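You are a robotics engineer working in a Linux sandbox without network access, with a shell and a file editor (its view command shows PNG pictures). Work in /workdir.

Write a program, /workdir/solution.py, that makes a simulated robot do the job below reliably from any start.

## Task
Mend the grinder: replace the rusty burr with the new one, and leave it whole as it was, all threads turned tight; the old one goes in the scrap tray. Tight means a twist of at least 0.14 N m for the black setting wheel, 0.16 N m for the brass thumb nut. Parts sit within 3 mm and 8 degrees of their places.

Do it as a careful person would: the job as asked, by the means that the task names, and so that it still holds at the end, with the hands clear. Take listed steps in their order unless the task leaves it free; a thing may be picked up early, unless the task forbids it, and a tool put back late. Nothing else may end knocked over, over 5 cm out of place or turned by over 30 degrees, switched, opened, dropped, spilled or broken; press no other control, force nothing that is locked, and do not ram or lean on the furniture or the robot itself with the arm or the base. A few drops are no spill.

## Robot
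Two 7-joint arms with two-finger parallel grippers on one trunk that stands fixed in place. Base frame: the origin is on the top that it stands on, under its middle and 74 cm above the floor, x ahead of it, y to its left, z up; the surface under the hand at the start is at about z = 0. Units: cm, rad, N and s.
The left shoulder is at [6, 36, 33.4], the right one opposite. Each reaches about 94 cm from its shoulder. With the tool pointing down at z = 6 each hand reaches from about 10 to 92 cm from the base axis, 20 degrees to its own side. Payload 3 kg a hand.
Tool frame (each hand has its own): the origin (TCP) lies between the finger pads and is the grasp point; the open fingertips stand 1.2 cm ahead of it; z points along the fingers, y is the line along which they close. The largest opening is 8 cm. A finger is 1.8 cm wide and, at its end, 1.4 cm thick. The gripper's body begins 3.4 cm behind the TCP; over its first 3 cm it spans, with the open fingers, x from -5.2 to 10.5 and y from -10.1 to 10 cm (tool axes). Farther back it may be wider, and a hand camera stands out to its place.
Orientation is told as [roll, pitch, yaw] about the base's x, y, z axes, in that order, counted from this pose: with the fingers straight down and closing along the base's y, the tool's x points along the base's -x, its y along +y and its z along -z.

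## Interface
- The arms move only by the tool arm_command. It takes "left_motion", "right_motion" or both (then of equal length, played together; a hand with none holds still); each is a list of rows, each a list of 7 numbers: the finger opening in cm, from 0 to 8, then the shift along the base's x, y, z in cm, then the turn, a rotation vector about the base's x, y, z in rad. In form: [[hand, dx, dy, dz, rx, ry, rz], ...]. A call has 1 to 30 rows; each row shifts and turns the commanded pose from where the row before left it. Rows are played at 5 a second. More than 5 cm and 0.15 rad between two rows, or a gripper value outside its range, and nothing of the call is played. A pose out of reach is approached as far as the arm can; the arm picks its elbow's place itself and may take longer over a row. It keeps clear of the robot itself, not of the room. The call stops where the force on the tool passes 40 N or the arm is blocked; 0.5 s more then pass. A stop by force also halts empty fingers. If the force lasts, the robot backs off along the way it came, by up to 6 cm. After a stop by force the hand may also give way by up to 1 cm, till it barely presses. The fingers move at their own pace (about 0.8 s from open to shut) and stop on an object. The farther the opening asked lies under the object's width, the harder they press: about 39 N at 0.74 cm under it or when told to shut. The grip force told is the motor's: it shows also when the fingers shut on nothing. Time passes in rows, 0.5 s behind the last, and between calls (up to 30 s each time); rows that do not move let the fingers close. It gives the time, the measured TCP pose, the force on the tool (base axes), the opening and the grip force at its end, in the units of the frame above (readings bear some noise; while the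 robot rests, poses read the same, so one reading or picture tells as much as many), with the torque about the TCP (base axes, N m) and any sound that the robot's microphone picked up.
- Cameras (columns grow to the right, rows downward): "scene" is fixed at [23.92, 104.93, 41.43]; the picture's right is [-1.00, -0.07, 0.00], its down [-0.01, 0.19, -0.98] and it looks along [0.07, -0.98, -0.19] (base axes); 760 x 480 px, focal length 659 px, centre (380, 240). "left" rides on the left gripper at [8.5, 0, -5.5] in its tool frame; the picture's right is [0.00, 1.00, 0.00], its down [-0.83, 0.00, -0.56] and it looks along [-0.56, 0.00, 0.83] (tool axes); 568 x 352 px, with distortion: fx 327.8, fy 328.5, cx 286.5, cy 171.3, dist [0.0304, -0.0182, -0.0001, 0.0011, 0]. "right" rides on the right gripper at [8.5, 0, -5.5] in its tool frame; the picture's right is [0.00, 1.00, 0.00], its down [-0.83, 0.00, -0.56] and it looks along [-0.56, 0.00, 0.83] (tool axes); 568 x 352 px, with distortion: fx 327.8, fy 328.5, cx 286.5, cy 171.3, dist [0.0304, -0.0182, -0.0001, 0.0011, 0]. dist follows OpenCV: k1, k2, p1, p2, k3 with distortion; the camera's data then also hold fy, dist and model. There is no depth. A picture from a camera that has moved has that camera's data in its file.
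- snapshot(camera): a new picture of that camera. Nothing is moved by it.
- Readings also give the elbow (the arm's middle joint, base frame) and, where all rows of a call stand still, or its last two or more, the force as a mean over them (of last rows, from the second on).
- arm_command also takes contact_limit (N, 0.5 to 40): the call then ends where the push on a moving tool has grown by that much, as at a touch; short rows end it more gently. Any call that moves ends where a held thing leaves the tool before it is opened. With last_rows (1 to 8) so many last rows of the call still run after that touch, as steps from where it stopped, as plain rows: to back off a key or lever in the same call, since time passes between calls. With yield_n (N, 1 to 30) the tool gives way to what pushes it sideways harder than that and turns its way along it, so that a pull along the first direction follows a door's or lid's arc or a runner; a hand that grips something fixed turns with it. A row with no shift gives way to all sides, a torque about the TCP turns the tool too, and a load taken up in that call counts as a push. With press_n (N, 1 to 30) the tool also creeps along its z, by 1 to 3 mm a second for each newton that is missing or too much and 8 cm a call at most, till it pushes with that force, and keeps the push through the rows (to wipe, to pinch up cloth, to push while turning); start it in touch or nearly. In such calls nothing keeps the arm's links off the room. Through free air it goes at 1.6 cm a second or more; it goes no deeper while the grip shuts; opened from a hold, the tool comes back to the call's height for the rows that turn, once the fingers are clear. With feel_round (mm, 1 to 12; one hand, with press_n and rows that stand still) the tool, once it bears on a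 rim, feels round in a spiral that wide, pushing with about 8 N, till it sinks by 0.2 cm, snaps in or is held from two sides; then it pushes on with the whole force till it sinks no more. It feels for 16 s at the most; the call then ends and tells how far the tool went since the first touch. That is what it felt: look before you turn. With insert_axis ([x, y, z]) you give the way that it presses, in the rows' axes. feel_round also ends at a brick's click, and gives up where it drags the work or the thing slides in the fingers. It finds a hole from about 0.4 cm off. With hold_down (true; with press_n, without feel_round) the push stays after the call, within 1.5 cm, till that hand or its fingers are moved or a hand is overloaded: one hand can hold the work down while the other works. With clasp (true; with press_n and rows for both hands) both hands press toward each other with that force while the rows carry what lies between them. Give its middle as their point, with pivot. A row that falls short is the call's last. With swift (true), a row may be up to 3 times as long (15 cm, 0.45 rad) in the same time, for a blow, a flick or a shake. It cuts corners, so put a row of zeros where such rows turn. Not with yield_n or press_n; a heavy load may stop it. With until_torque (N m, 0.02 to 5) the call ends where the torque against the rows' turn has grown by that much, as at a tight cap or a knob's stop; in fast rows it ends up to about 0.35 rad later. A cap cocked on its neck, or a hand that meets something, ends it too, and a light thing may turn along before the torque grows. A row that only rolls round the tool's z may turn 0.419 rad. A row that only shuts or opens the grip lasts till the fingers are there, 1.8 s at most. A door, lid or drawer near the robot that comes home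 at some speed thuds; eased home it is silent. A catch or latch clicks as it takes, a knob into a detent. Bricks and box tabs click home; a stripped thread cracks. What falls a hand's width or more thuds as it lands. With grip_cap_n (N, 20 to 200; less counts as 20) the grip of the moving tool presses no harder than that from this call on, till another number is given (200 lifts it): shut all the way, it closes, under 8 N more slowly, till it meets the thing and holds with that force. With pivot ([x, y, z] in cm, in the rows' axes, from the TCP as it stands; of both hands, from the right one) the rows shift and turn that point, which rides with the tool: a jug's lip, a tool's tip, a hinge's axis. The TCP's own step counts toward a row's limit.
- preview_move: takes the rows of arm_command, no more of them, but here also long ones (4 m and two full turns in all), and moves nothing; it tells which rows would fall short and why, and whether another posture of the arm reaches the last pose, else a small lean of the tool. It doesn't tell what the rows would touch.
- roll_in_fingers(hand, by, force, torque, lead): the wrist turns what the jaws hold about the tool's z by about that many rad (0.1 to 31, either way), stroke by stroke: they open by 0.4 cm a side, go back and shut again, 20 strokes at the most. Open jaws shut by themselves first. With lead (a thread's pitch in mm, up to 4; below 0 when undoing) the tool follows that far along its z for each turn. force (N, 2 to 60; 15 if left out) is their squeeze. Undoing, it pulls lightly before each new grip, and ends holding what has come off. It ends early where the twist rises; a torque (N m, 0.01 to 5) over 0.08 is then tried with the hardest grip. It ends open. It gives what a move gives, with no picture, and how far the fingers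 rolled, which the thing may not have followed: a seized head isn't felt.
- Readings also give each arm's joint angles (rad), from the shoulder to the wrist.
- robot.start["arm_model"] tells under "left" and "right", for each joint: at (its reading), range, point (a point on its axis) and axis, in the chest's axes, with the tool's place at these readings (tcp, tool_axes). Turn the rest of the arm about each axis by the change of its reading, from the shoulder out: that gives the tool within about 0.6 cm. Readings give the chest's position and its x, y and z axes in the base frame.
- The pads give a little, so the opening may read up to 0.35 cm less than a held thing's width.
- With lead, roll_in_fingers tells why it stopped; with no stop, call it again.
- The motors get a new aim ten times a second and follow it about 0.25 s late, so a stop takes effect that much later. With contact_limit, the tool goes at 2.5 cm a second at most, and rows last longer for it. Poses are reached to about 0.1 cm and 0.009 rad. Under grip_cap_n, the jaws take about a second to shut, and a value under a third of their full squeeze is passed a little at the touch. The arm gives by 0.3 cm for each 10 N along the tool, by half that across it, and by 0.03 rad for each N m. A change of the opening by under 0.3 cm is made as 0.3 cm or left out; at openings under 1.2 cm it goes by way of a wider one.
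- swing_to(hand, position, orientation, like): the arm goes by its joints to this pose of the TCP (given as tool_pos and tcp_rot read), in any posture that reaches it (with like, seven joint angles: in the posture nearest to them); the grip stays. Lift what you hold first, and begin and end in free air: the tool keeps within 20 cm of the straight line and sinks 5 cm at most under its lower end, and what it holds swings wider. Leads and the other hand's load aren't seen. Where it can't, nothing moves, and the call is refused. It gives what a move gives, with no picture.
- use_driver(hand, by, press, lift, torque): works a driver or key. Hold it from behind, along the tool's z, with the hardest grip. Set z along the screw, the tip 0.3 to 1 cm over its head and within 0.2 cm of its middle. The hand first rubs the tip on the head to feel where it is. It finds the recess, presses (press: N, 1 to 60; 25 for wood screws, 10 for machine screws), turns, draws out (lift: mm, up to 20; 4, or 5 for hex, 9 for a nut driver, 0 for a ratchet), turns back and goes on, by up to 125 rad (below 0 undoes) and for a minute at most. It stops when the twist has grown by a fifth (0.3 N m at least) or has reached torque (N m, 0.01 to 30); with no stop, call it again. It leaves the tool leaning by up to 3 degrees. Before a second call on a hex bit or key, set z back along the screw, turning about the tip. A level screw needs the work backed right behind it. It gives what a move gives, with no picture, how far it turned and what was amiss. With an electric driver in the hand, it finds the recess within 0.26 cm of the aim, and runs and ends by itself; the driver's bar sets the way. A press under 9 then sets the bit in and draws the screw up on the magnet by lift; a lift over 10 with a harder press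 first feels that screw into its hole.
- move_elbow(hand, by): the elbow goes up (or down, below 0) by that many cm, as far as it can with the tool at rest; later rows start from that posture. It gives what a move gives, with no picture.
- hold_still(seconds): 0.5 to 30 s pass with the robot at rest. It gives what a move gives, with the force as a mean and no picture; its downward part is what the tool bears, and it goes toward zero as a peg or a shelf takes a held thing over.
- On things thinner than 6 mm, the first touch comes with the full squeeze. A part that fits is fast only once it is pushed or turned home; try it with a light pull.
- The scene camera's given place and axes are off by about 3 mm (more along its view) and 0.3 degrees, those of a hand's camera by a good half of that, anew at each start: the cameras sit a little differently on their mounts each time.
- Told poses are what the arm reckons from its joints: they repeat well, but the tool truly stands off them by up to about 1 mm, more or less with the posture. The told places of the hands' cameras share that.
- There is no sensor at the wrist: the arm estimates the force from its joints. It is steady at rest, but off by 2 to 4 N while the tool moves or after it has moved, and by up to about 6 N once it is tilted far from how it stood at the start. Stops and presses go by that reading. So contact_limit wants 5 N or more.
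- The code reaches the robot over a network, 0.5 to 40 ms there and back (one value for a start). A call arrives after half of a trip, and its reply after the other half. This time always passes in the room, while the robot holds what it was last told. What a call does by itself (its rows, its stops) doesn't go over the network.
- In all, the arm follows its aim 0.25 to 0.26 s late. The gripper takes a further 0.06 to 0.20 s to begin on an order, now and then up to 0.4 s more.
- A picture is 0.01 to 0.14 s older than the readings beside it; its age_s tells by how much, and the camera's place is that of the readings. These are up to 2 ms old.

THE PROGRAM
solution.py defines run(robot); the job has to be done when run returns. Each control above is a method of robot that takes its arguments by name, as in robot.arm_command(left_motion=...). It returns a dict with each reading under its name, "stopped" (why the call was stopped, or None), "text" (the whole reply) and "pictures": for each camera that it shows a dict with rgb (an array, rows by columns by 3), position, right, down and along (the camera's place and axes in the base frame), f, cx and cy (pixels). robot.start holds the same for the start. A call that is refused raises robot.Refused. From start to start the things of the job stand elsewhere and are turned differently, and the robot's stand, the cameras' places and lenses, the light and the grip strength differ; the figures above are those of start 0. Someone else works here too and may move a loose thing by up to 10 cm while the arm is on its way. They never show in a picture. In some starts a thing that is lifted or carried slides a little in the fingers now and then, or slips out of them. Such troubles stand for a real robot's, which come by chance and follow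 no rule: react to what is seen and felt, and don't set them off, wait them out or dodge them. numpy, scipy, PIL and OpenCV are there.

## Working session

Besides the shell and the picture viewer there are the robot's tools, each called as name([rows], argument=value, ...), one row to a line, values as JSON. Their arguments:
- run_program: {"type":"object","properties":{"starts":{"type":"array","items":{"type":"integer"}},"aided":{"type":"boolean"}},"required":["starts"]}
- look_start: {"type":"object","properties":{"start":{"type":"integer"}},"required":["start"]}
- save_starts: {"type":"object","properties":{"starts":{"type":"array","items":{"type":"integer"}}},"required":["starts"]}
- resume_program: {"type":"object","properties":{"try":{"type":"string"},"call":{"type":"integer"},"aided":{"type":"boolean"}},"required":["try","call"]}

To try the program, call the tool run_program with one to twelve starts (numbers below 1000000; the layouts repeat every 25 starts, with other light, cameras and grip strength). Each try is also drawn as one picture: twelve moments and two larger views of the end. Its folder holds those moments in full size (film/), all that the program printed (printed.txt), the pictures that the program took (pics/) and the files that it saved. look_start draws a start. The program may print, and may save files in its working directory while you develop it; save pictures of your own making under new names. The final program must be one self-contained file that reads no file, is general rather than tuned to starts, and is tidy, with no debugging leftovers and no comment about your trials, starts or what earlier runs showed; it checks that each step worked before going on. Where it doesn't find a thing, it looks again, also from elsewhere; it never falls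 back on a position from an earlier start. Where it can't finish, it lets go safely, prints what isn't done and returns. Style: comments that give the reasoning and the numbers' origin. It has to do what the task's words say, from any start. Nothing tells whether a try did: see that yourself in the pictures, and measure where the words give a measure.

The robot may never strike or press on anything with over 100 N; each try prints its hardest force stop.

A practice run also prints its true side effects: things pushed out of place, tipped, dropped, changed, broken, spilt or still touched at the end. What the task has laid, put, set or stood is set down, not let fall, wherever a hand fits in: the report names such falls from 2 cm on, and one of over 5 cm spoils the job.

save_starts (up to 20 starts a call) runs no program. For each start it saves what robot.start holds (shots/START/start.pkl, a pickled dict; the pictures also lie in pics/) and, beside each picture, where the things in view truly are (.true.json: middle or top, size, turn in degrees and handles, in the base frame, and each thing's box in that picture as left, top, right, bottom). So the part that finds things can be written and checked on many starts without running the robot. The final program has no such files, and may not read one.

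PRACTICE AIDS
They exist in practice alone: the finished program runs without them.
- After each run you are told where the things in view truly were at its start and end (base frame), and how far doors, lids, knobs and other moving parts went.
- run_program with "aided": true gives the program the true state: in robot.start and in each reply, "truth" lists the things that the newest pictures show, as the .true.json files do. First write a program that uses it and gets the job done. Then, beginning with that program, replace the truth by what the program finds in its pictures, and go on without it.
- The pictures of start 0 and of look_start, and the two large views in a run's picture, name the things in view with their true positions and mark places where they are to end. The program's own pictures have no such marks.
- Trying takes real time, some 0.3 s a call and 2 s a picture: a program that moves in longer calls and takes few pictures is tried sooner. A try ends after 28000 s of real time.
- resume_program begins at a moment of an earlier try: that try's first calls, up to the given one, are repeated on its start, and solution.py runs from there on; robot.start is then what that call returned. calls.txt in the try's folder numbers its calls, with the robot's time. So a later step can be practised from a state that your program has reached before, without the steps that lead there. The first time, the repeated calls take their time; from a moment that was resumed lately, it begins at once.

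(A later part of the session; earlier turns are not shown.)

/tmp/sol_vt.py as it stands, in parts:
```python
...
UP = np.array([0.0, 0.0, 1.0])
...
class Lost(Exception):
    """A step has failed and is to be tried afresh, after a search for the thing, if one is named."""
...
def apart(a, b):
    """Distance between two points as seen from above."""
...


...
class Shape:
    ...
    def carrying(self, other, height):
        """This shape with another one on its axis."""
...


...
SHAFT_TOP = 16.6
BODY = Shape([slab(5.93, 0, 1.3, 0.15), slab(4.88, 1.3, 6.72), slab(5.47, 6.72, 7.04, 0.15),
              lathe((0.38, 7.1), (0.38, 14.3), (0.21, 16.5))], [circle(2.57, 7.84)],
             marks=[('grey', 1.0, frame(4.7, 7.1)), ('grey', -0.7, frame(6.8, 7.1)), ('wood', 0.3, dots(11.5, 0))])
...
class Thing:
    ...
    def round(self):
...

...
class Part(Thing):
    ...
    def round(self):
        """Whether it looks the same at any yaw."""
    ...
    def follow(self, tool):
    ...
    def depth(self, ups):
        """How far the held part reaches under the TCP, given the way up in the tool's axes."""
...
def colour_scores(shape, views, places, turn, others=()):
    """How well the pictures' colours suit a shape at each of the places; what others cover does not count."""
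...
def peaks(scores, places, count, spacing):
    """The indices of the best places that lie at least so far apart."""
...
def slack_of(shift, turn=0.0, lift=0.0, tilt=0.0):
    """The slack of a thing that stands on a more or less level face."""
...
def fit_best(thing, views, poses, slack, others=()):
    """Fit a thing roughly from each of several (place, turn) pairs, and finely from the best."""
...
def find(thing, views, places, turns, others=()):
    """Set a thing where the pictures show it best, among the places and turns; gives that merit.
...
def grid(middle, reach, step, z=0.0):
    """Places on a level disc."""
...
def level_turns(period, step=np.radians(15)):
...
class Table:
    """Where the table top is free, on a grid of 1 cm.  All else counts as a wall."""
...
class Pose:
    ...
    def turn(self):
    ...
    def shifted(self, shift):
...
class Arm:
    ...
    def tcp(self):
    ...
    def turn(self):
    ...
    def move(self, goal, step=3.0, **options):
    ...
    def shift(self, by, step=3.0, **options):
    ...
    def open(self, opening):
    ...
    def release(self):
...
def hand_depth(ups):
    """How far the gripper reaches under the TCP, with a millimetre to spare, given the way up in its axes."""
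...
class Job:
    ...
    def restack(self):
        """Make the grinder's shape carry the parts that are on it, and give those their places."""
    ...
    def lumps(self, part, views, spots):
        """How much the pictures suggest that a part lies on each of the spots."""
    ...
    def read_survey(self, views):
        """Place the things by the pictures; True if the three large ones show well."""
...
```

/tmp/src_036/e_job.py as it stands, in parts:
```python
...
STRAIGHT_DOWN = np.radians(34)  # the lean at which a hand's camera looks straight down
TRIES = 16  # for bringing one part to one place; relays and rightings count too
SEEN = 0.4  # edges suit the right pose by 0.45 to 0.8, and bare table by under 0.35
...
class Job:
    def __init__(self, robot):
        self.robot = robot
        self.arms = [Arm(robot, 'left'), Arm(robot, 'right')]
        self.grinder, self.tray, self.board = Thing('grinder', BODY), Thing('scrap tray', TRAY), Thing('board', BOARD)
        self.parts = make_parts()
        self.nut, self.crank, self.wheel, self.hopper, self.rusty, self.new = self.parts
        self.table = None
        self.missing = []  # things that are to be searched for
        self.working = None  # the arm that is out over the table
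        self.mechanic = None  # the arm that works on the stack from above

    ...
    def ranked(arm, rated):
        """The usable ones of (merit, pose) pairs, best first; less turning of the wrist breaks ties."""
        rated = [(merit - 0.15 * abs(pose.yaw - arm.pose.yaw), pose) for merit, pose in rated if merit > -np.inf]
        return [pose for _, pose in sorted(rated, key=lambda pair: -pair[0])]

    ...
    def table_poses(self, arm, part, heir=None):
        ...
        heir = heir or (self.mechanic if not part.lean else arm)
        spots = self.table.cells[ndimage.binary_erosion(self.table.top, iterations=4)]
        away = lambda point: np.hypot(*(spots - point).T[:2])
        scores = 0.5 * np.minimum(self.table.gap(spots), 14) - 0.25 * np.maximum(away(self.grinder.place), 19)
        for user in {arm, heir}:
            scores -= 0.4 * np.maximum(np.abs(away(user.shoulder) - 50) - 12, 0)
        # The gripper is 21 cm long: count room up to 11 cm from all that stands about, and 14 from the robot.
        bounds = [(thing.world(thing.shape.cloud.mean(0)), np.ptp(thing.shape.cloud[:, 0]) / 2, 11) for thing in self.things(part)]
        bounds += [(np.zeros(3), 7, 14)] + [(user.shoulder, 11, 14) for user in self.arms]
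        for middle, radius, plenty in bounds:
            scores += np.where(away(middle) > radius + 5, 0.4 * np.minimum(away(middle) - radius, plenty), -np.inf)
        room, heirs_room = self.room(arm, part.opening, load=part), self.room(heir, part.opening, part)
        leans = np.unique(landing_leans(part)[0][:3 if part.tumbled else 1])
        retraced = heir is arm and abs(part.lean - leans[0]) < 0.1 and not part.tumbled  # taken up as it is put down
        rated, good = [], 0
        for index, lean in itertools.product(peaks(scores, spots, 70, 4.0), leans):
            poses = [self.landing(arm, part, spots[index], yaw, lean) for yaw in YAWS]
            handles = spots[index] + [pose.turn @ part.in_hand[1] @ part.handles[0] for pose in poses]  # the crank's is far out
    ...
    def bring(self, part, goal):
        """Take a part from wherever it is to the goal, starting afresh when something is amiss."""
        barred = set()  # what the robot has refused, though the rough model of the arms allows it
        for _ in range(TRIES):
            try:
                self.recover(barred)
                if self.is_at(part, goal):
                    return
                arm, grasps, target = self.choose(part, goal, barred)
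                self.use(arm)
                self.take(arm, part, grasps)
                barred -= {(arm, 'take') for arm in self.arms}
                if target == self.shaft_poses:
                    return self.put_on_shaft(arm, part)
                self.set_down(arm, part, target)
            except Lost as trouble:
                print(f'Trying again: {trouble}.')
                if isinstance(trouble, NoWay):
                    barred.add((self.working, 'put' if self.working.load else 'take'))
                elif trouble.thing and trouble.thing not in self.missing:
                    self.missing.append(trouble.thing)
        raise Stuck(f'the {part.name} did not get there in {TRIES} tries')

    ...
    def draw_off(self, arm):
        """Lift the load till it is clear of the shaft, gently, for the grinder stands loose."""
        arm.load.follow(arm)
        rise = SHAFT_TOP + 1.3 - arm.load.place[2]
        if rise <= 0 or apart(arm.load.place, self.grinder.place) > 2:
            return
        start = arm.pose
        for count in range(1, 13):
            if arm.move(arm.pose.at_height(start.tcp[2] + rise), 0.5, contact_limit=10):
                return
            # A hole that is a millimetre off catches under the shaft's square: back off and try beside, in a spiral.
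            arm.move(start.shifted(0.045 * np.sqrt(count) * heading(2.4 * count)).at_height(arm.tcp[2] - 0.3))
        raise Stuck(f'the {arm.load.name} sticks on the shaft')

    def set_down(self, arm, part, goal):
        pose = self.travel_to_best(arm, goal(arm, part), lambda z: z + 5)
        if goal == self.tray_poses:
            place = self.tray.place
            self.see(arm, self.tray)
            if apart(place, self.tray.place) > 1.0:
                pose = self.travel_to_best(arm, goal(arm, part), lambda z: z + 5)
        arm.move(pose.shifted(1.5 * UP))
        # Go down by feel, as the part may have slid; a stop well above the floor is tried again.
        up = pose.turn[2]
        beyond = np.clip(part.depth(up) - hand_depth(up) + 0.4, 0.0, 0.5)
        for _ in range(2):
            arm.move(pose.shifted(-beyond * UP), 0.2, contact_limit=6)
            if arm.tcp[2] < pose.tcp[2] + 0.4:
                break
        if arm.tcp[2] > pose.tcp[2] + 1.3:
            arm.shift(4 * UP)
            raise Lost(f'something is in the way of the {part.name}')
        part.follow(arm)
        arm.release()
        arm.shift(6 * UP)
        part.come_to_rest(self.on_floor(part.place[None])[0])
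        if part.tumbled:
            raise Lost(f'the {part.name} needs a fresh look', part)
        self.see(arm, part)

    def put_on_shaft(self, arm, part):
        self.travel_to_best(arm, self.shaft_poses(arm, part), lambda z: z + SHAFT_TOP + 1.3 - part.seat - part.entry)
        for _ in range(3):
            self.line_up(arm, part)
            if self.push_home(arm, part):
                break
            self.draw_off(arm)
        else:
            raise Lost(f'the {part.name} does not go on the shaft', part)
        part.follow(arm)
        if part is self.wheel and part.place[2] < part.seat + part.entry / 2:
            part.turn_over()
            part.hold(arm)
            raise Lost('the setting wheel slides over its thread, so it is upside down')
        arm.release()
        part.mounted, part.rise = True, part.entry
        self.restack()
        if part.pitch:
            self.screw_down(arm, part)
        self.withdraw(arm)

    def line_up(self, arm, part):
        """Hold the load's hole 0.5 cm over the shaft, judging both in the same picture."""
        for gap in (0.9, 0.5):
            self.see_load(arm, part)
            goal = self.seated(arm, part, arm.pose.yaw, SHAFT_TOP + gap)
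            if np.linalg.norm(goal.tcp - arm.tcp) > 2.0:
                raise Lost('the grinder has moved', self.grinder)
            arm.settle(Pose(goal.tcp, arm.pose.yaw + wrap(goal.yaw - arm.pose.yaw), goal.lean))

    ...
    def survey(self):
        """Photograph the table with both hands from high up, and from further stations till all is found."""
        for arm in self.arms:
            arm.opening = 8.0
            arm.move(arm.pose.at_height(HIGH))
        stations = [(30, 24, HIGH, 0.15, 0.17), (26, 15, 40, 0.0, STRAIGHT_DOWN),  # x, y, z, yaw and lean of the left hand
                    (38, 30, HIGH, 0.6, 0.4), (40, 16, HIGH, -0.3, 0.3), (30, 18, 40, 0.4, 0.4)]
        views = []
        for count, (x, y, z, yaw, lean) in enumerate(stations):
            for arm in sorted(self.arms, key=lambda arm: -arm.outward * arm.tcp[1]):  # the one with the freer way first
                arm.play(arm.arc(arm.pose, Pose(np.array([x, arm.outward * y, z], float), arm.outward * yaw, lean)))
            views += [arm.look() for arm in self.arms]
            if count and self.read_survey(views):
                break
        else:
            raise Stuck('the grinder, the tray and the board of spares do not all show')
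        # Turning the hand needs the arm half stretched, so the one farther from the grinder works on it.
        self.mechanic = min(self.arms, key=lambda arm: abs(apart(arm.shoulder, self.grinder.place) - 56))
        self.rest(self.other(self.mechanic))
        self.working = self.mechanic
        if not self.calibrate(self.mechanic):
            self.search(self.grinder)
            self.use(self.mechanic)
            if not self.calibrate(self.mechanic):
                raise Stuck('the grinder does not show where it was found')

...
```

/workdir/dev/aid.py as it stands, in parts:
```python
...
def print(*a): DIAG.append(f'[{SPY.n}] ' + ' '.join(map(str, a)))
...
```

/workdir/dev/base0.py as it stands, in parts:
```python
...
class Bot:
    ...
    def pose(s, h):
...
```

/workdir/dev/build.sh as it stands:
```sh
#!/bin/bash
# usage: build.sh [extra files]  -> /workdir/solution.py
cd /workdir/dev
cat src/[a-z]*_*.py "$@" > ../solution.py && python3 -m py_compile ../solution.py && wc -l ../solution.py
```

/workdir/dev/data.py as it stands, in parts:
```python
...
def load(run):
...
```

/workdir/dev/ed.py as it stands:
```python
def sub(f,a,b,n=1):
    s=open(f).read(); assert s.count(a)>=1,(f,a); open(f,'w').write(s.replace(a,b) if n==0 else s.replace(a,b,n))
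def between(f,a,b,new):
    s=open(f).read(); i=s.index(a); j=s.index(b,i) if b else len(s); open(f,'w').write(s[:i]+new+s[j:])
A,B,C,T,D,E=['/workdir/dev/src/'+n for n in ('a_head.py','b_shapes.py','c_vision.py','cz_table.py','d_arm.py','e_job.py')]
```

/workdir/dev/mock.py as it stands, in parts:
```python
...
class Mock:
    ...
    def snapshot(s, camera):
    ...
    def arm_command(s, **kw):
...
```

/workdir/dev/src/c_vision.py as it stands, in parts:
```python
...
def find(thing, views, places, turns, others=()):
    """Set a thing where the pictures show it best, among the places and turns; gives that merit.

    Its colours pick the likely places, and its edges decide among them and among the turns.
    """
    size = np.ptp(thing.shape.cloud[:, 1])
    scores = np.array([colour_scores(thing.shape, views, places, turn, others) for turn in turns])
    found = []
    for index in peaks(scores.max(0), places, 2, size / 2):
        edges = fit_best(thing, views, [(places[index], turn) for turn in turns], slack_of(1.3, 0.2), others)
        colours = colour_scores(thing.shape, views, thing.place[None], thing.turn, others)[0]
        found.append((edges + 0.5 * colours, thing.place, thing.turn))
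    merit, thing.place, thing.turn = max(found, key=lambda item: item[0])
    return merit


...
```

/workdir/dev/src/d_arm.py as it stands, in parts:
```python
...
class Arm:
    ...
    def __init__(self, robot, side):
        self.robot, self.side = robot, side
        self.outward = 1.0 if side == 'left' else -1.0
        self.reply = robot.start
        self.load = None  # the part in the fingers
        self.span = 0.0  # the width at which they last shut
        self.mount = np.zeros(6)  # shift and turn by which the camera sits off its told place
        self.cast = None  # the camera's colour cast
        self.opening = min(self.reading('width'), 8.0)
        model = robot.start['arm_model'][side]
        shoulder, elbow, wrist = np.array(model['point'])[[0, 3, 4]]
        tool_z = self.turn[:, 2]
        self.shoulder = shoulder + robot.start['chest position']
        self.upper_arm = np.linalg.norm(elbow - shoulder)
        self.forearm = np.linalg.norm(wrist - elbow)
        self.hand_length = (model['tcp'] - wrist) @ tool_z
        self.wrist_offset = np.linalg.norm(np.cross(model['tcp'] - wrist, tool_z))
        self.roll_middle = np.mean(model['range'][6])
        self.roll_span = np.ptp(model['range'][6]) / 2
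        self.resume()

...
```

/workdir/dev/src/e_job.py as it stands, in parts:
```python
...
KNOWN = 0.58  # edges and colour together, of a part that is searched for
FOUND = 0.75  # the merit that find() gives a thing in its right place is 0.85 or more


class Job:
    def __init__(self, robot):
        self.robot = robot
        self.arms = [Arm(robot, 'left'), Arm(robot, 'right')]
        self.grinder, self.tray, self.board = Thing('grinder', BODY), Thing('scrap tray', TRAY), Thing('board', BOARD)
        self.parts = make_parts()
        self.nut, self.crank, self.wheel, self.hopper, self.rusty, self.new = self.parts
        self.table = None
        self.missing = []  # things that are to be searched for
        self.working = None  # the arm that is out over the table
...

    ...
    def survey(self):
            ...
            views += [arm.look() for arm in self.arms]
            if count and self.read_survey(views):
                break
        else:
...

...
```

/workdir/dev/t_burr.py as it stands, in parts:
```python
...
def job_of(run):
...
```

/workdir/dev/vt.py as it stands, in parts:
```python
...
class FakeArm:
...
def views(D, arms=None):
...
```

View /workdir/v/b.png

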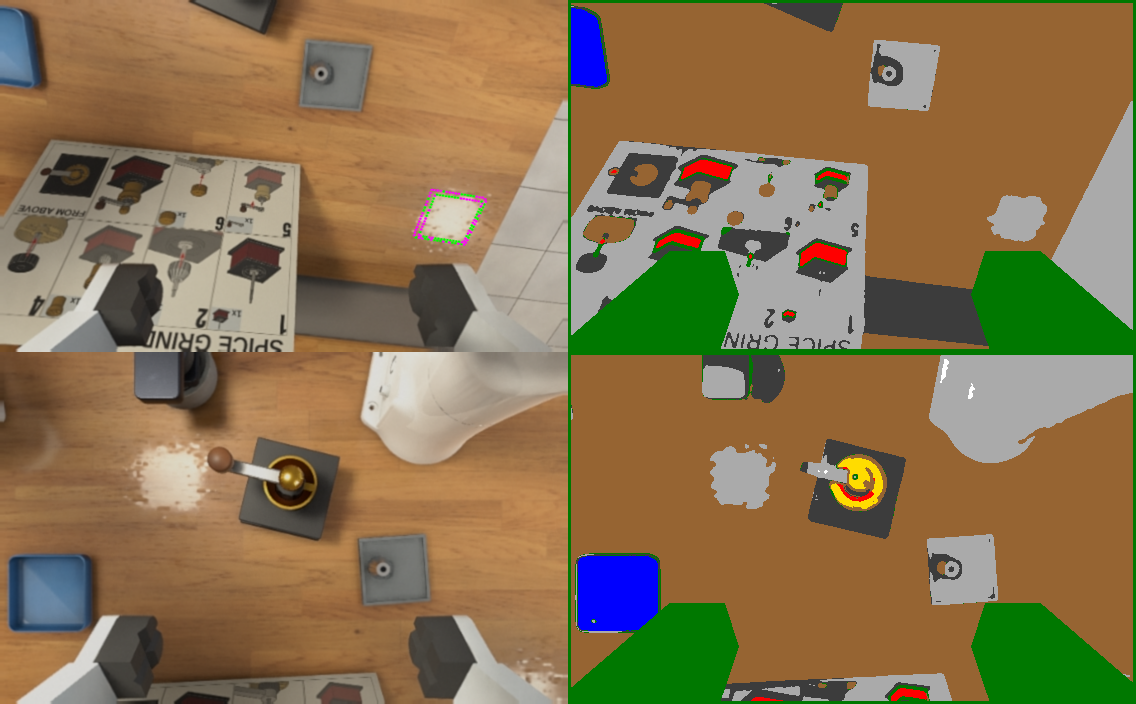

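```bash
cd /workdir; cat > dev/t_rank.py <<'EOF'
import sys; sys.path.insert(0,'/workdir/dev')
from t_burr import *
import os
runs=[r for r in sorted(glob.glob('/workdir/runs/02[5-9]_start*')+glob.glob('/workdir/runs/03[0-35-9]_start*')+glob.glob('/workdir/runs/04*_start*')) if len(glob.glob(r+'/pics/*.png'))>8]
seen=set(); out=[]
runs=[r for r in runs if not (r.split('start')[1] in seen or seen.add(r.split('start')[1]))]
for run in runs[int(sys.argv[1])::2]:
    j,D,T=job_of(run); V=views(D[:4]); j.table=S.Table(V); j.grinder.shape=S.BODY.carrying(S.HOPPER,7.1).carrying(S.NUT,15.6); stands=j.grinder,j.tray,j.board
    truth=[T['grinder body']['centre'],(T.get('scrap tray') or {'centre':T['scrap']['top']})['centre'] if 'scrap' in T or 'scrap tray' in T else None,T['new burr']['centre']]
    places=j.table.places(2); turns=S.level_turns(S.TURN/4); row=[run.split('start')[1]]
    for k,b in enumerate(stands):
        sc=np.array([S.colour_scores(b.shape,V,places,t,stands[:k]) for t in turns]).max(0); F=[]
        for i in S.peaks(sc,places,6,np.ptp(b.shape.cloud[:,1])/2):
            e=S.fit_best(b,V,[(places[i],t) for t in turns],S.slack_of(1.3,.2),stands[:k]); c=S.colour_scores(b.shape,V,b.place[None],b.turn,stands[:k])[0]; F.append((e+.5*c,e,b.place,b.turn))
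        r=int(np.argmax([f[0] for f in F])); m,e,b.place,b.turn=F[r]; false=max(f[:2] for f in F if S.apart(f[2],b.place)>3)
        row.append((r,m,e,*false,S.apart(b.place,truth[k]) if truth[k] is not None else -1))
    j.restack(); q=S.fit_best(j.new,V,[(p,np.eye(3)) for p in S.grid(j.board.place,4.2,.7,.6)],S.slack_of(.6),[j.grinder]); row.append((q,S.apart(j.new.place,truth[2])))
    out.append(row)
pickle.dump(out,open(f'/tmp/rank{sys.argv[1]}.pkl','wb'))
EOF
(OMP_NUM_THREADS=1 timeout 1500 python3 dev/t_rank.py 0 > /tmp/r0 2>&1 &  sleep 2; OMP_NUM_THREADS=1 timeout 1500 python3 dev/t_rank.py 1 > /tmp/r1 2>&1; wait); cat /tmp/r0 /tmp/r1 | tail; cat > /tmp/sumrank.py <<'EOF'
import pickle,numpy as np
np.set_printoptions(precision=2,suppress=True,linewidth=200)
R=pickle.load(open('/tmp/rank0.pkl','rb'))+pickle.load(open('/tmp/rank1.pkl','rb')); print(len(R))
for k,n in enumerate(('grinder','tray','board')):
    A=np.array([r[k+1] for r in R]); print(n,'ranks',np.bincount(A[:,0].astype(int)),'true merit',np.sort(A[:,1])[:6],'edges',np.sort(A[:,2])[:4],'false merit',np.sort(A[:,3])[-5:],'false edges',np.sort(A[:,4])[-4:],'off',np.sort(A[:,5])[-3:], 'least lead %.2f'%(A[:,1]-A[:,3]).min())
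A=np.array([r[4] for r in R]); print('burr',np.sort(A[:,0])[:8],np.sort(A[:,1])[-5:])
EOF
python3 /tmp/sumrank.py
```

```text
Traceback (most recent call last):
  File "/workdir/dev/t_rank.py", line 9, in <module>
    truth=[T['grinder body']['centre'],(T.get('scrap tray') or {'centre':T['scrap']['top']})['centre'] if 'scrap' in T or 'scrap tray' in T else None,T['new burr']['centre']]
                                                                                                                                                      ~^^^^^^^^^^^^
KeyError: 'new burr'
Traceback (most recent call last):
  File "/workdir/dev/t_rank.py", line 9, in <module>
    truth=[T['grinder body']['centre'],(T.get('scrap tray') or {'centre':T['scrap']['top']})['centre'] if 'scrap' in T or 'scrap tray' in T else None,T['new burr']['centre']]
                                                                                                                                                      ~^^^^^^^^^^^^
KeyError: 'new burr'Traceback (most recent call last):
  File "/tmp/sumrank.py", line 3, in <module>
    R=pickle.load(open('/tmp/rank0.pkl','rb'))+pickle.load(open('/tmp/rank1.pkl','rb')); print(len(R))
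                  ~~~~^^^^^^^^^^^^^^^^^^^^^^^
FileNotFoundError: [Errno 2] No such file or directory: '/tmp/rank0.pkl'
```

```bash
cd /workdir; python3 - <<'EOF'
s=open('dev/t_rank.py').read()
import re
s=re.sub(r"    truth=\[.*\n","",s).replace("S.apart(b.place,truth[k]) if truth[k] is not None else -1","*b.place[:2]").replace("S.apart(j.new.place,truth[2])","*j.new.place[:2]")
open('dev/t_rank.py','w').write(s)
EOF
cat > /tmp/sumrank.py <<'EOF'
import pickle,numpy as np
np.set_printoptions(precision=2,suppress=True,linewidth=200)
R=pickle.load(open('/tmp/rank0.pkl','rb'))+pickle.load(open('/tmp/rank1.pkl','rb')); print(len(R)); lay=np.array([int(r[0])%25 for r in R])
def off(P): return np.sort([np.linalg.norm(p-np.median(P[lay==l],axis=0)) for p,l in zip(P,lay)])[-4:]
for k,n in enumerate(('grinder','tray','board')):
    A=np.array([r[k+1] for r in R]); print(n,'ranks',np.bincount(A[:,0].astype(int)),'true merit',np.sort(A[:,1])[:6],'edges',np.sort(A[:,2])[:4],'false merit',np.sort(A[:,3])[-5:],'false edges',np.sort(A[:,4])[-4:],'off',off(A[:,5:7]), 'least lead %.2f'%(A[:,1]-A[:,3]).min())
A=np.array([r[4] for r in R]); print('burr',np.sort(A[:,0])[:8],off(A[:,1:]))
EOF
(OMP_NUM_THREADS=1 timeout 1500 python3 dev/t_rank.py 0 > /tmp/r0 2>&1 &  sleep 2; OMP_NUM_THREADS=1 timeout 1500 python3 dev/t_rank.py 1 > /tmp/r1 2>&1; wait); cat /tmp/r0 /tmp/r1 | tail; python3 /tmp/sumrank.py
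```

```text
84
grinder ranks [84] true merit [1.33 1.34 1.35 1.35 1.36 1.36] edges [0.53 0.54 0.56 0.56] false merit [0.7  0.7  0.7  0.71 0.74] false edges [0.27 0.27 0.28 0.28] off [0.34 0.37 0.48 0.65] least lead 0.66
tray ranks [84] true merit [1.08 1.09 1.1  1.1  1.1  1.1 ] edges [0.67 0.67 0.68 0.68] false merit [0.44 0.44 0.45 0.45 0.45] false edges [0.32 0.34 0.34 0.36] off [0.83 0.88 0.99 1.14] least lead 0.66
board ranks [77  6  1] true merit [1.05 1.05 1.06 1.06 1.07 1.07] edges [0.47 0.48 0.48 0.49] false merit [0.86 0.86 0.87 0.88 0.88] false edges [0.44 0.46 0.46 0.52] off [0.41 0.43 0.53 0.72] least lead 0.20
burr [0.48 0.48 0.49 0.5  0.53 0.54 0.54 0.54] [0.46 0.49 0.58 0.58]
```

```bash
cd /workdir; cat > /tmp/e4.py <<'EOF'
import sys; sys.path.insert(0,'dev')
from ed import *
sub(C,"""    Its colours pick the likely places, and its edges decide among them and among the turns.
""","""    Its colours pick the likely places, and its edges decide among them and among the turns.
    Several are tried, as a lamp's glare and the robot's feet are grey too.
""")
sub(C,"peaks(scores.max(0), places, 2, size / 2)","peaks(scores.max(0), places, 6, size / 2)")
between(E,"FOUND = 0.75","\n\n\nclass Job","FOUND = 0.95  # find() gives a thing over 1.0 in its right place, and under 0.9 elsewhere")
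sub(E,"            if count and self.read_survey(views):\n","            if count and self.read_survey(views) and (not self.missing or count == len(stations) - 1):\n")
EOF
python3 /tmp/e4.py; cat > dev/t_board.py <<'EOF'
import sys; sys.path.insert(0,'/workdir/dev')
from t_burr import *
j,D,T=job_of('/workdir/runs/036_start132'); arms={h:FakeArm(h) for h in ('left','right')}; V=views(D,arms); print(j.read_survey(V[:4]),j.board.place,j.new.place,j.missing)
j.missing=[j.new]
for lvl in (0,.6):
  spots=S.grid([28.5,29,0],1.5,.5,lvl); print('level',lvl,[(v.d['n'],round(float(j.lumps(j.new,[v],spots).max()),2)) for v in V[9:] if j.lumps(j.new,[v],spots).max()>0.05], j.lumps(j.new,V[9:19],spots).max())
EOF
python3 dev/t_board.py
```

```text
True [28.95 31.14  0.  ] [28.42 28.71  0.6 ] []
level 0 [(53, 0.89), (67, 0.64), (87, 0.33), (98, 0.8), (103, 0.51), (107, 0.63), (142, 0.83), (146, 0.32), (156, 0.32), (159, 0.84), (166, 0.76), (172, 0.78), (178, 0.58), (184, 0.76), (189, 0.77), (195, 0.63), (202, 0.47), (206, 0.85)] 0.5462617554754083
level 0.6 [(53, 0.89), (67, 0.61), (87, 0.33), (98, 0.8), (103, 0.8), (107, 0.62), (142, 0.82), (146, 0.2), (156, 0.28), (159, 0.91), (166, 0.77), (172, 0.75), (178, 0.6), (184, 0.73), (189, 0.76), (195, 0.62), (202, 0.42), (206, 0.81)] 0.6016658897715602
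```

```bash
cd /workdir; ls runs/036_start133/film; python3 dev/mont.py v/m.png 2 1 runs/036_start133/film/0[5-7]_*.png runs/036_start133/film/11_*.png; cat > dev/probe.py <<'EOF'


def run(robot):
    def show(tag, r):
        print(tag, r['left_tool_pos'], r['left_tcp_rot'], r['left_ft_force'], r['left_moment'], r['left_joint angles'], r['left_elbow'], r.get('stopped'), [k for k in r if 'lean' in k])
    show('start', robot.start)
    for k in range(3):
        show('down', robot.arm_command(left_motion=[[0, 0, 0, -0.2, 0, 0, 0]] * 8, contact_limit=6))
    show('rest', robot.hold_still(seconds=1)); robot.snapshot(camera='left'); robot.snapshot(camera='scene')
EOF
dev/build.sh probe.py
```

```text
00_0s.png
01_23s.png
02_41s.png
03_58s.png
04_77s.png
05_100s.png
06_123s.png
07_145s.png
08_171s.png
09_190s.png
10_223s.png
11_248s.png
1919 ../solution.py
```

View /workdir/v/m.png

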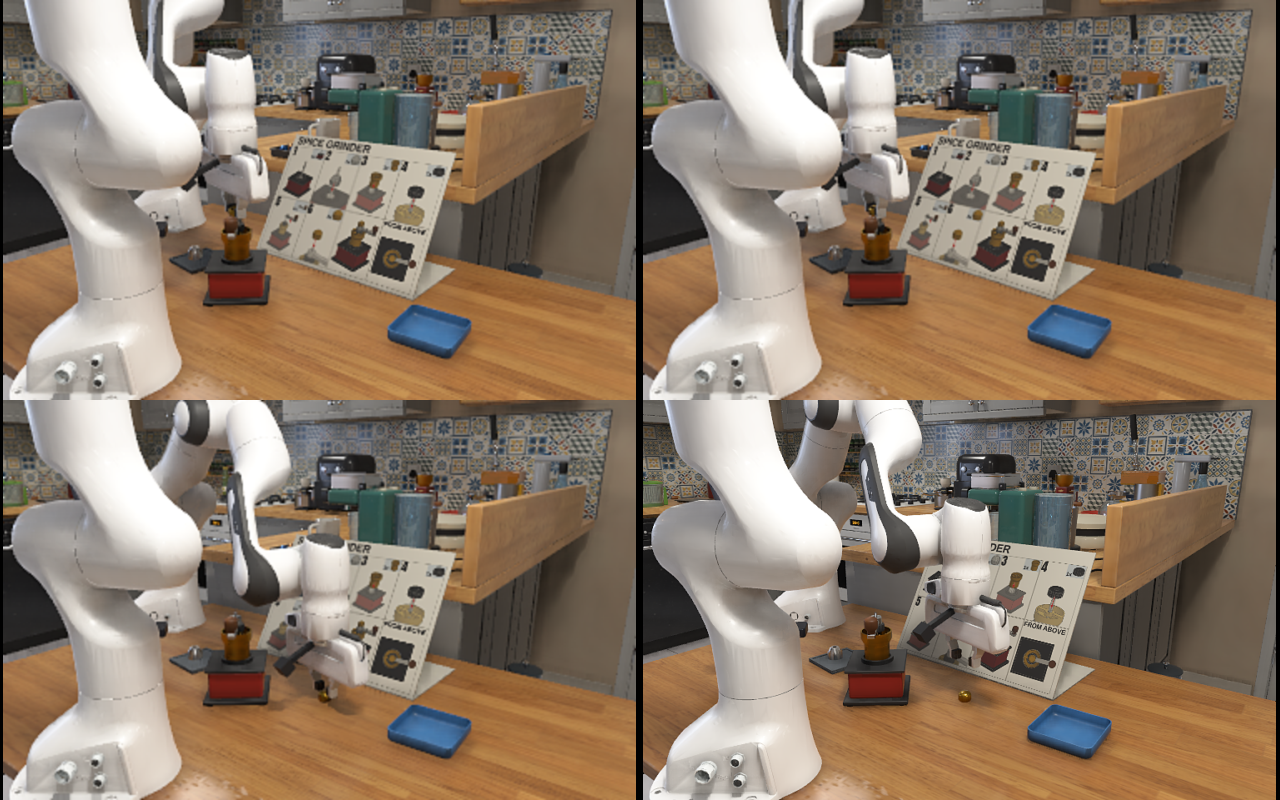

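resume_program(try="036_start133", call=84, aided=true)

```text
start 133: the program ran to its end; ended at 135 s after 6 calls; force stops 0; side effects: sg nut is still touched; picture: runs/037_start133/film.png
truly, at the start (base frame, cm): grinder body middle [21.8, -12.5, 8.3], turned -96.0 degrees; new burr middle [12.2, 6.3, 1.9], turned -78.0 degrees; brass hopper middle [21.8, -12.5, 10.0], turned -96.0 degrees; crank middle [21.4, -16.1, 16.3], turned -96.0 degrees; black setting wheel middle [21.8, -12.5, 13.7], turned -96.0 degrees; brass thumb nut middle [21.8, -12.5, 16.4], turned -96.0 degrees; scrap top [52.8, -33.7, 0.4], turned -43.0 degrees; coffee maker brew button middle [59.0, 20.2, 37.2], slid to -0.0 (shut 0.0, open 0.3); coffee maker lid middle [54.3, 29.1, 39.9], turned to -0.0 degrees (shut 0.0, open 85.0); coffee maker power button middle [63.3, 24.4, 37.2], slid to -0.0 (shut 0.0, open 0.3); spice grinder leaflet middle [47.4, 0.8, 13.3], turned -48.0 degrees; coffee maker water tank middle [66.3, 17.1, 27.7], turned -135.0 degrees; capsule coffee maker middle [59.4, 24.0, 28.5], turned -135.0 degrees; scrap tray middle [52.8, -33.7, 1.1], turned -43.0 degrees
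truly, at the end (base frame, cm): grinder body middle [21.8, -12.5, 8.3], turned -96.0 degrees; new burr middle [12.2, 6.3, 1.9], turned -78.0 degrees; brass hopper middle [21.8, -12.5, 10.0], turned -96.0 degrees; crank middle [21.4, -16.2, 16.1], turned -96.0 degrees; black setting wheel middle [21.8, -12.5, 13.7], turned -96.0 degrees; brass thumb nut middle [38.0, -18.1, 0.9], turned 39.0 degrees; scrap top [52.8, -33.7, 0.4], turned -43.0 degrees; spice grinder leaflet middle [47.4, 0.8, 13.3], turned -48.0 degrees; scrap tray middle [52.8, -33.7, 1.1], turned -43.0 degrees; spares board middle [13.3, 4.9, 0.5], turned -55.0 degrees
truly, parts that move: coffee maker brew button slides from 0 (shut) to 3 (open) mm: -0 at the start, -0 to -0 on the way, -0 at the end; coffee maker lid turns from 0 (shut) to 85 (open) degrees: -0 at the start, -0 to -0 on the way, -0 at the end; coffee maker power button slides from 0 (shut) to 3 (open) mm: -0 at the start, -0 to -0 on the way, -0 at the end
start [38.01, -18.03, 2.86] [-0.004, 0.002, 0.526] [-1.5, 1.4, 0.1] [-0.14, -0.16, 0.13] [0.949, 0.714, 0.086, 1.881, -0.103, 0.548, 1.628] [21.11, 13.72, 51.91] None []
down [37.99, -18.02, 2.76] [-0.002, 0.002, 0.526] [-1.3, 1.4, 0.3] [-0.1, -0.16, 0.15] [0.949, 0.716, 0.086, 1.88, -0.103, 0.548, 1.628] [21.11, 13.72, 51.91] stopped in row 3 (left hand): the force on the tool changed by as much as was asked; the commanded pose now lies on the row's line, as far along as the tool got []
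down [37.99, -18.04, 2.76] [-0.004, 0.002, 0.526] [-1.6, 1.5, 0.7] [-0.14, -0.19, 0.13] [0.949, 0.716, 0.086, 1.88, -0.103, 0.548, 1.628] [21.11, 13.72, 51.91] stopped in row 3 (left hand): the force on the tool changed by as much as was asked; the commanded pose now lies on the row's line, as far along as the tool got []
down [38.0, -18.05, 2.76] [-0.004, 0.002, 0.526] [-0.1, 0.5, 0.0] [-0.09, -0.08, 0.15] [0.949, 0.716, 0.086, 1.88, -0.103, 0.548, 1.628] [21.11, 13.72, 51.91] stopped in row 3 (left hand): the force on the tool changed by as much as was asked; the commanded pose now lies on the row's line, as far along as the tool got []
rest [38.0, -18.04, 2.76] [-0.004, 0.002, 0.526] [-0.2, 0.7, -0.2] [-0.08, -0.09, 0.14] [0.949, 0.716, 0.086, 1.88, -0.103, 0.548, 1.628] [21.11, 13.72, 51.91] None []
```

```bash
cd /workdir; ls runs/036_start126; cat runs/036_start126/printed.txt; grep -v "arm_command$\|preview_move$" runs/036_start126/calls.txt | head; ls runs/036_start126/pics | grep png | sort -n | xargs; python3 dev/mont.py v/m.png 4 0.55 $(ls runs/036_start126/pics/*.png | sort -V | awk -F/ '{n=$NF+0} n>165&&n<345' | head -20)
```

```text
calls.txt
film
film.png
pics
printed.txt
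solution.py
Trying again: the hopper slipped out of the fingers.
The setting wheel is tight, at 0.32 N m.
The thumb nut is tight, at 0.35 N m.
The grinder is mended.
5 6.8 s snapshot
6 7.0 s snapshot
9 9.8 s snapshot
10 10.0 s snapshot
16 25.6 s move_elbow
17 28.6 s swing_to
21 32.2 s snapshot
24 36.5 s snapshot
28 43.6 s snapshot
31 48.0 s snapshot
000_left.png 000_right.png 000_scene.png 006_left.png 007_right.png 010_left.png 011_right.png 025_left.png 029_left.png 034_left.png 038_left.png 041_left.png 048_left.png 052_left.png 113_left.png 120_left.png 123_left.png 137_left.png 143_left.png 147_left.png 191_left.png 197_left.png 201_left.png 216_left.png 222_left.png 226_left.png 236_left.png 242_left.png 249_left.png 252_left.png 263_left.png 267_left.png 282_left.png 285_left.png 296_left.png 300_left.png 309_left.png 314_left.png 317_left.png 327_left.png 332_left.png 346_left.png 350_left.png 360_left.png 364_left.png 370_left.png 444_left.png 447_left.png 458_left.png 460_left.png 474_left.png 477_left.png 487_left.png 492_left.png 496_left.png 573_left.png 576_left.png
```

View /workdir/v/m.png

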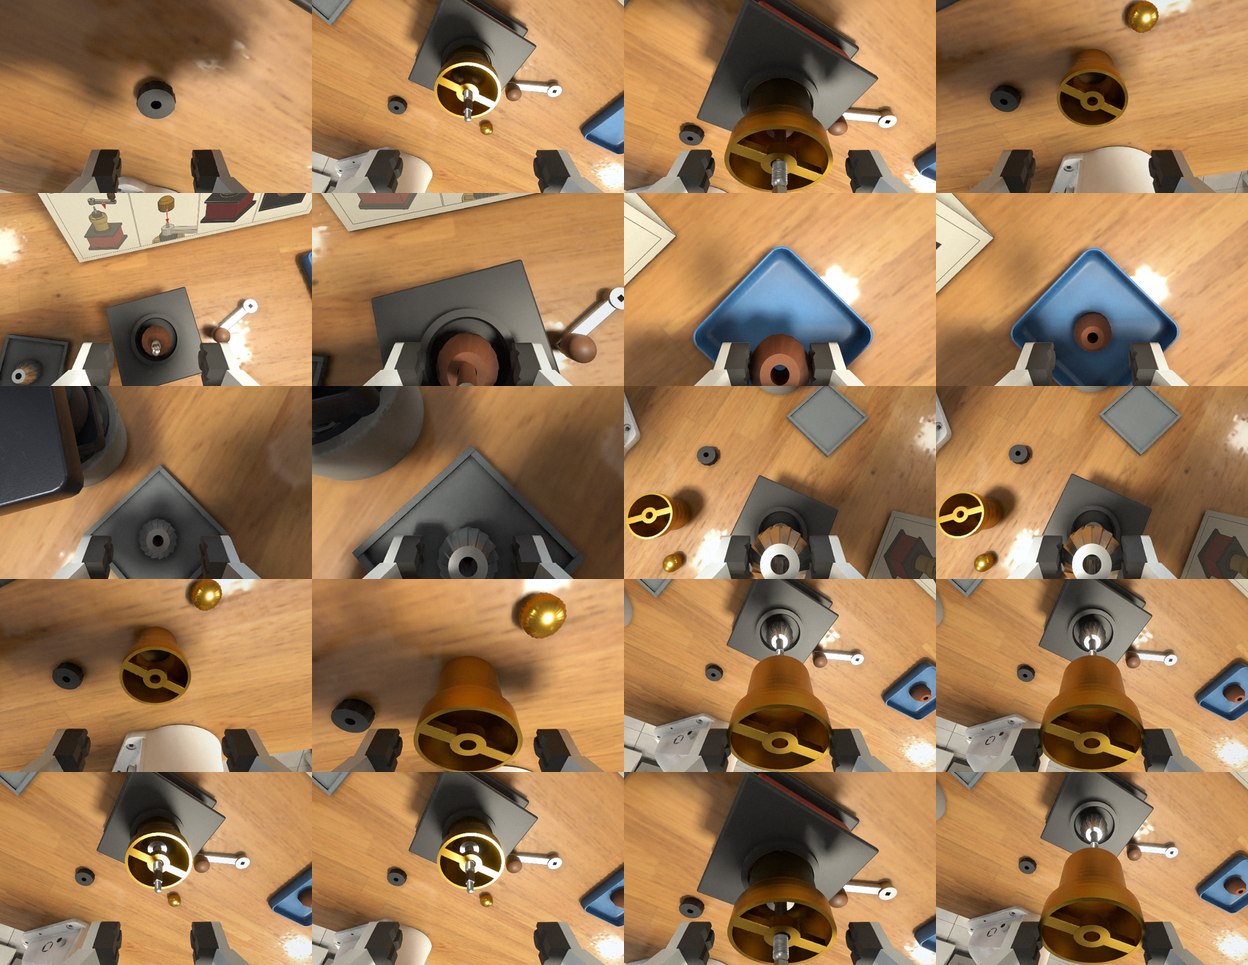

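```bash
cd /workdir; awk '$1>=262 && $1<=305' runs/036_start126/calls.txt | sed 's/arm_command/cmd/;s/preview_move/pv/' | xargs; cat > dev/probe.py <<'EOF'


def run(robot):
    r = robot.start
    print({k: v for k, v in r.items() if k.startswith('left') or k == 'stopped'}, [t for t in r.get('truth', []) if 'hopper' in t['name']])
EOF
dev/build.sh probe.py
```

```text
262 373.8 s cmd 263 373.8 s snapshot 264 374.9 s cmd 265 375.6 s cmd 266 376.4 s cmd 267 382.9 s cmd 268 383.7 s cmd 269 384.9 s cmd 270 386.4 s cmd 271 386.4 s snapshot 272 388.2 s cmd 273 388.3 s pv 274 389.0 s cmd 275 389.1 s pv 276 389.1 s snapshot 277 390.1 s cmd 278 393.6 s cmd 279 393.7 s snapshot 280 394.8 s cmd 281 395.5 s cmd 282 396.3 s cmd 283 397.9 s cmd 284 402.8 s cmd 285 402.9 s pv 286 403.6 s cmd 287 404.4 s cmd 288 404.4 s pv 289 404.4 s snapshot 290 405.5 s cmd 291 406.2 s cmd 292 407.0 s cmd 293 407.0 s snapshot 294 408.1 s cmd 295 408.8 s cmd 296 409.6 s cmd 297 416.1 s cmd 298 418.0 s cmd 299 419.0 s cmd 300 419.9 s cmd 301 421.5 s cmd 302 422.6 s cmd 303 422.7 s pv 304 424.3 s cmd 305 425.6 s cmd
1915 ../solution.py
```

resume_program(try="036_start126", call=268, aided=true)

```text
start 126: the program ran to its end; ended at 384 s after 0 calls; force stops 1, the hardest at 42 N; side effects: sg body is still touched; picture: runs/038_start126/film.png
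truly, at the start (base frame, cm): grinder body middle [27.5, -7.2, 8.3], turned -39.0 degrees; new burr middle [11.5, 5.5, 1.9], turned -62.0 degrees; brass hopper middle [27.5, -7.2, 10.0], turned -39.0 degrees; crank middle [30.4, -9.5, 16.3], turned -39.0 degrees; black setting wheel middle [27.5, -7.2, 13.7], turned -39.0 degrees; brass thumb nut middle [27.5, -7.2, 16.4], turned -39.0 degrees; scrap top [53.4, -27.3, 0.4], turned -39.0 degrees; coffee maker brew button middle [59.0, 27.2, 37.2], slid to -0.0 (shut 0.0, open 0.3); coffee maker water tank middle [66.3, 24.2, 27.7], turned -135.0 degrees; capsule coffee maker socket switch middle [81.7, 17.8, 30.9], turned to 9.0 degrees (shut -9.0, open 9.0); coffee maker lid middle [54.3, 36.2, 39.9], turned to -0.0 degrees (shut 0.0, open 85.0); capsule coffee maker middle [59.4, 31.1, 28.5], turned -135.0 degrees; spice grinder leaflet middle [51.6, 3.9, 13.3], turned -42.0 degrees; capsule coffee maker plug middle [83.0, 20.2, 27.5], turned -135.0 degrees; capsule coffee maker cord middle [78.0, 20.0, 18.9]
truly, at the end (base frame, cm): grinder body middle [27.5, -7.2, 8.3], turned -39.0 degrees; brass hopper middle [27.6, -7.2, 10.0], turned -37.0 degrees; crank middle [36.5, -16.0, 1.9], turned 165.0 degrees; black setting wheel middle [13.0, -15.9, 0.6], turned 97.0 degrees; brass thumb nut middle [28.0, -24.1, 0.9], turned 179.0 degrees; rusty burr middle [53.2, -27.1, 1.7], turned -71.0 degrees; scrap top [53.4, -27.3, 0.4], turned -39.0 degrees; spares board middle [11.5, 5.5, 0.5], turned -62.0 degrees; spice grinder leaflet middle [51.6, 3.9, 13.3], turned -42.0 degrees; scrap tray middle [53.4, -27.3, 1.1], turned -39.0 degrees
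truly, parts that move: coffee maker brew button slides from 0 (shut) to 3 (open) mm: -0 at the start, -0 to -0 on the way, -0 at the end; capsule coffee maker socket switch turns from -9 (shut) to 9 (open) degrees: 9 at the start, 9 to 9 on the way, 9 at the end; coffee maker lid turns from 0 (shut) to 85 (open) degrees: -0 at the start, -0 to -0 on the way, -0 at the end
{'stopped': 'stopped in row 2 (left hand): the force on the tool passed its limit at 42 N (the readings are from after the stop); the commanded pose is now the measured one', 'left_tool_pos': [27.48, -7.27, 14.24], 'left_tcp_rot': [0.0, 0.0, -1.737], 'left_ft_force': [4.3, -0.4, 1.2], 'left_mean force': [-1.69, 2.06, 7.35], 'left_moment': [0.22, 0.04, 0.05], 'left_width': 0.74, 'left_grasp_force': 41.2, 'left_joint angles': [0.714, 0.152, 0.384, 2.457, -0.11, 0.548, -0.548], 'left_elbow': [13.29, 25.59, 63.5], "left joints allow a turn about the tool's z of": [3.665, -2.618]} [{'name': 'brass hopper', 'centre': [27.6, -7.2, 10.0], 'size': [5.7, 5.7, 5.9], 'yaw': -37.0, 'tilt': 0, 'foot_top_z': [7.1, 13.0]}]
```

```bash
cd /workdir; cat > /tmp/e5.py <<'EOF'
import sys; sys.path.insert(0,'dev')
from ed import *
between(E,"        arm.move(pose.shifted(1.5 * UP))\n","        part.follow(arm)\n        arm.release()\n        arm.shift(6 * UP)",'''        arm.move(pose.shifted(SLIDE * UP))
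        # Go down by feel, if need be till the fingers touch; a stop well above the floor is tried again.
        up = pose.turn[2]
        beyond = max(part.depth(up) - hand_depth(up) + 0.4, 0.0)
        for _ in range(2):
            arm.move(pose.shifted(-beyond * UP), 0.2, contact_limit=6)
            early = arm.tcp[2] - pose.tcp[2]
            if early < 0.4:
                break
        if early > 1.0:  # it has slid far down the fingers, or something lies there: allow for both
            part.in_hand[0][:] -= early * up
            self.bumps.append(pose.tcp)
            arm.shift(4 * UP)
            raise Lost(f'the {part.name} touches down too early')
        self.bumps = []
''')
sub(E,"TRIES = 16","SLIDE = 2.0  # the farthest that a part can slide down the fingers and still be held\nTRIES = 16")
sub(E,"        self.working = None ","        self.bumps = []  # spots on which the part in hand has touched down too early\n        self.working = None ")
sub(E,"[(user.shoulder, 11, 14) for user in self.arms]\n","[(user.shoulder, 11, 14) for user in self.arms] + [(spot, 2, 2) for spot in self.bumps]\n")
sub(E,"rise = SHAFT_TOP + 1.3 - arm.load.place[2]","rise = SHAFT_TOP + SLIDE - arm.load.place[2]")
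sub(E,"lambda z: z + SHAFT_TOP + 1.3 - part.seat - part.entry","lambda z: z + SHAFT_TOP + SLIDE - part.seat - part.entry")
sub(E,"if np.linalg.norm(goal.tcp - arm.tcp) > 2.0:","if apart(goal.tcp, arm.tcp) > 2.0:")
between(E,'        """The usable ones of (merit, pose) pairs','        return [pose for _, pose in sorted(rated','''        """The usable ones of (merit, pose) pairs, best first.

        Less turning of the wrist breaks ties, and a pose at which something has gone wrong loses ground.
        """
        doubts = lambda pose: sum(apart(pose.tcp, bad.tcp) < 2 and abs(pose.yaw - bad.yaw) < 0.4 for bad in arm.mishaps)
        rated = [(merit - 0.15 * abs(pose.yaw - arm.pose.yaw) - doubts(pose), pose) for merit, pose in rated if merit > -np.inf]
''')
sub(E,"""        for _ in range(TRIES):
            try:
""","""        for arm in self.arms:
            arm.mishaps = []
        for _ in range(TRIES):
            try:
""")
sub(E,"""                print(f'Trying again: {trouble}.')
""","""                print(f'Trying again: {trouble}.')
                self.working.mishaps.append(self.working.pose)
""")
sub(D,"        self.mount = np.zeros(6)","        self.mishaps = []  # the poses at which the present step has failed\n        self.mount = np.zeros(6)")
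EOF
python3 /tmp/e5.py; sed -n '/    def set_down/,/    def put_on_shaft/p' dev/src/e_job.py; dev/build.sh aid.py
```

```text
    def set_down(self, arm, part, goal):
        pose = self.travel_to_best(arm, goal(arm, part), lambda z: z + 5)
        if goal == self.tray_poses:
            place = self.tray.place
            self.see(arm, self.tray)
            if apart(place, self.tray.place) > 1.0:
                pose = self.travel_to_best(arm, goal(arm, part), lambda z: z + 5)
        arm.move(pose.shifted(SLIDE * UP))
        # Go down by feel, if need be till the fingers touch; a stop well above the floor is tried again.
        up = pose.turn[2]
        beyond = max(part.depth(up) - hand_depth(up) + 0.4, 0.0)
        for _ in range(2):
            arm.move(pose.shifted(-beyond * UP), 0.2, contact_limit=6)
            early = arm.tcp[2] - pose.tcp[2]
            if early < 0.4:
                break
        if early > 1.0:  # it has slid far down the fingers, or something lies there: allow for both
            part.in_hand[0][:] -= early * up
            self.bumps.append(pose.tcp)
            arm.shift(4 * UP)
            raise Lost(f'the {part.name} touches down too early')
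        self.bumps = []
        part.follow(arm)
        arm.release()
        arm.shift(6 * UP)
        part.come_to_rest(self.on_floor(part.place[None])[0])
        if part.tumbled:
            raise Lost(f'the {part.name} needs a fresh look', part)
        self.see(arm, part)

    def put_on_shaft(self, arm, part):
1998 ../solution.py
```

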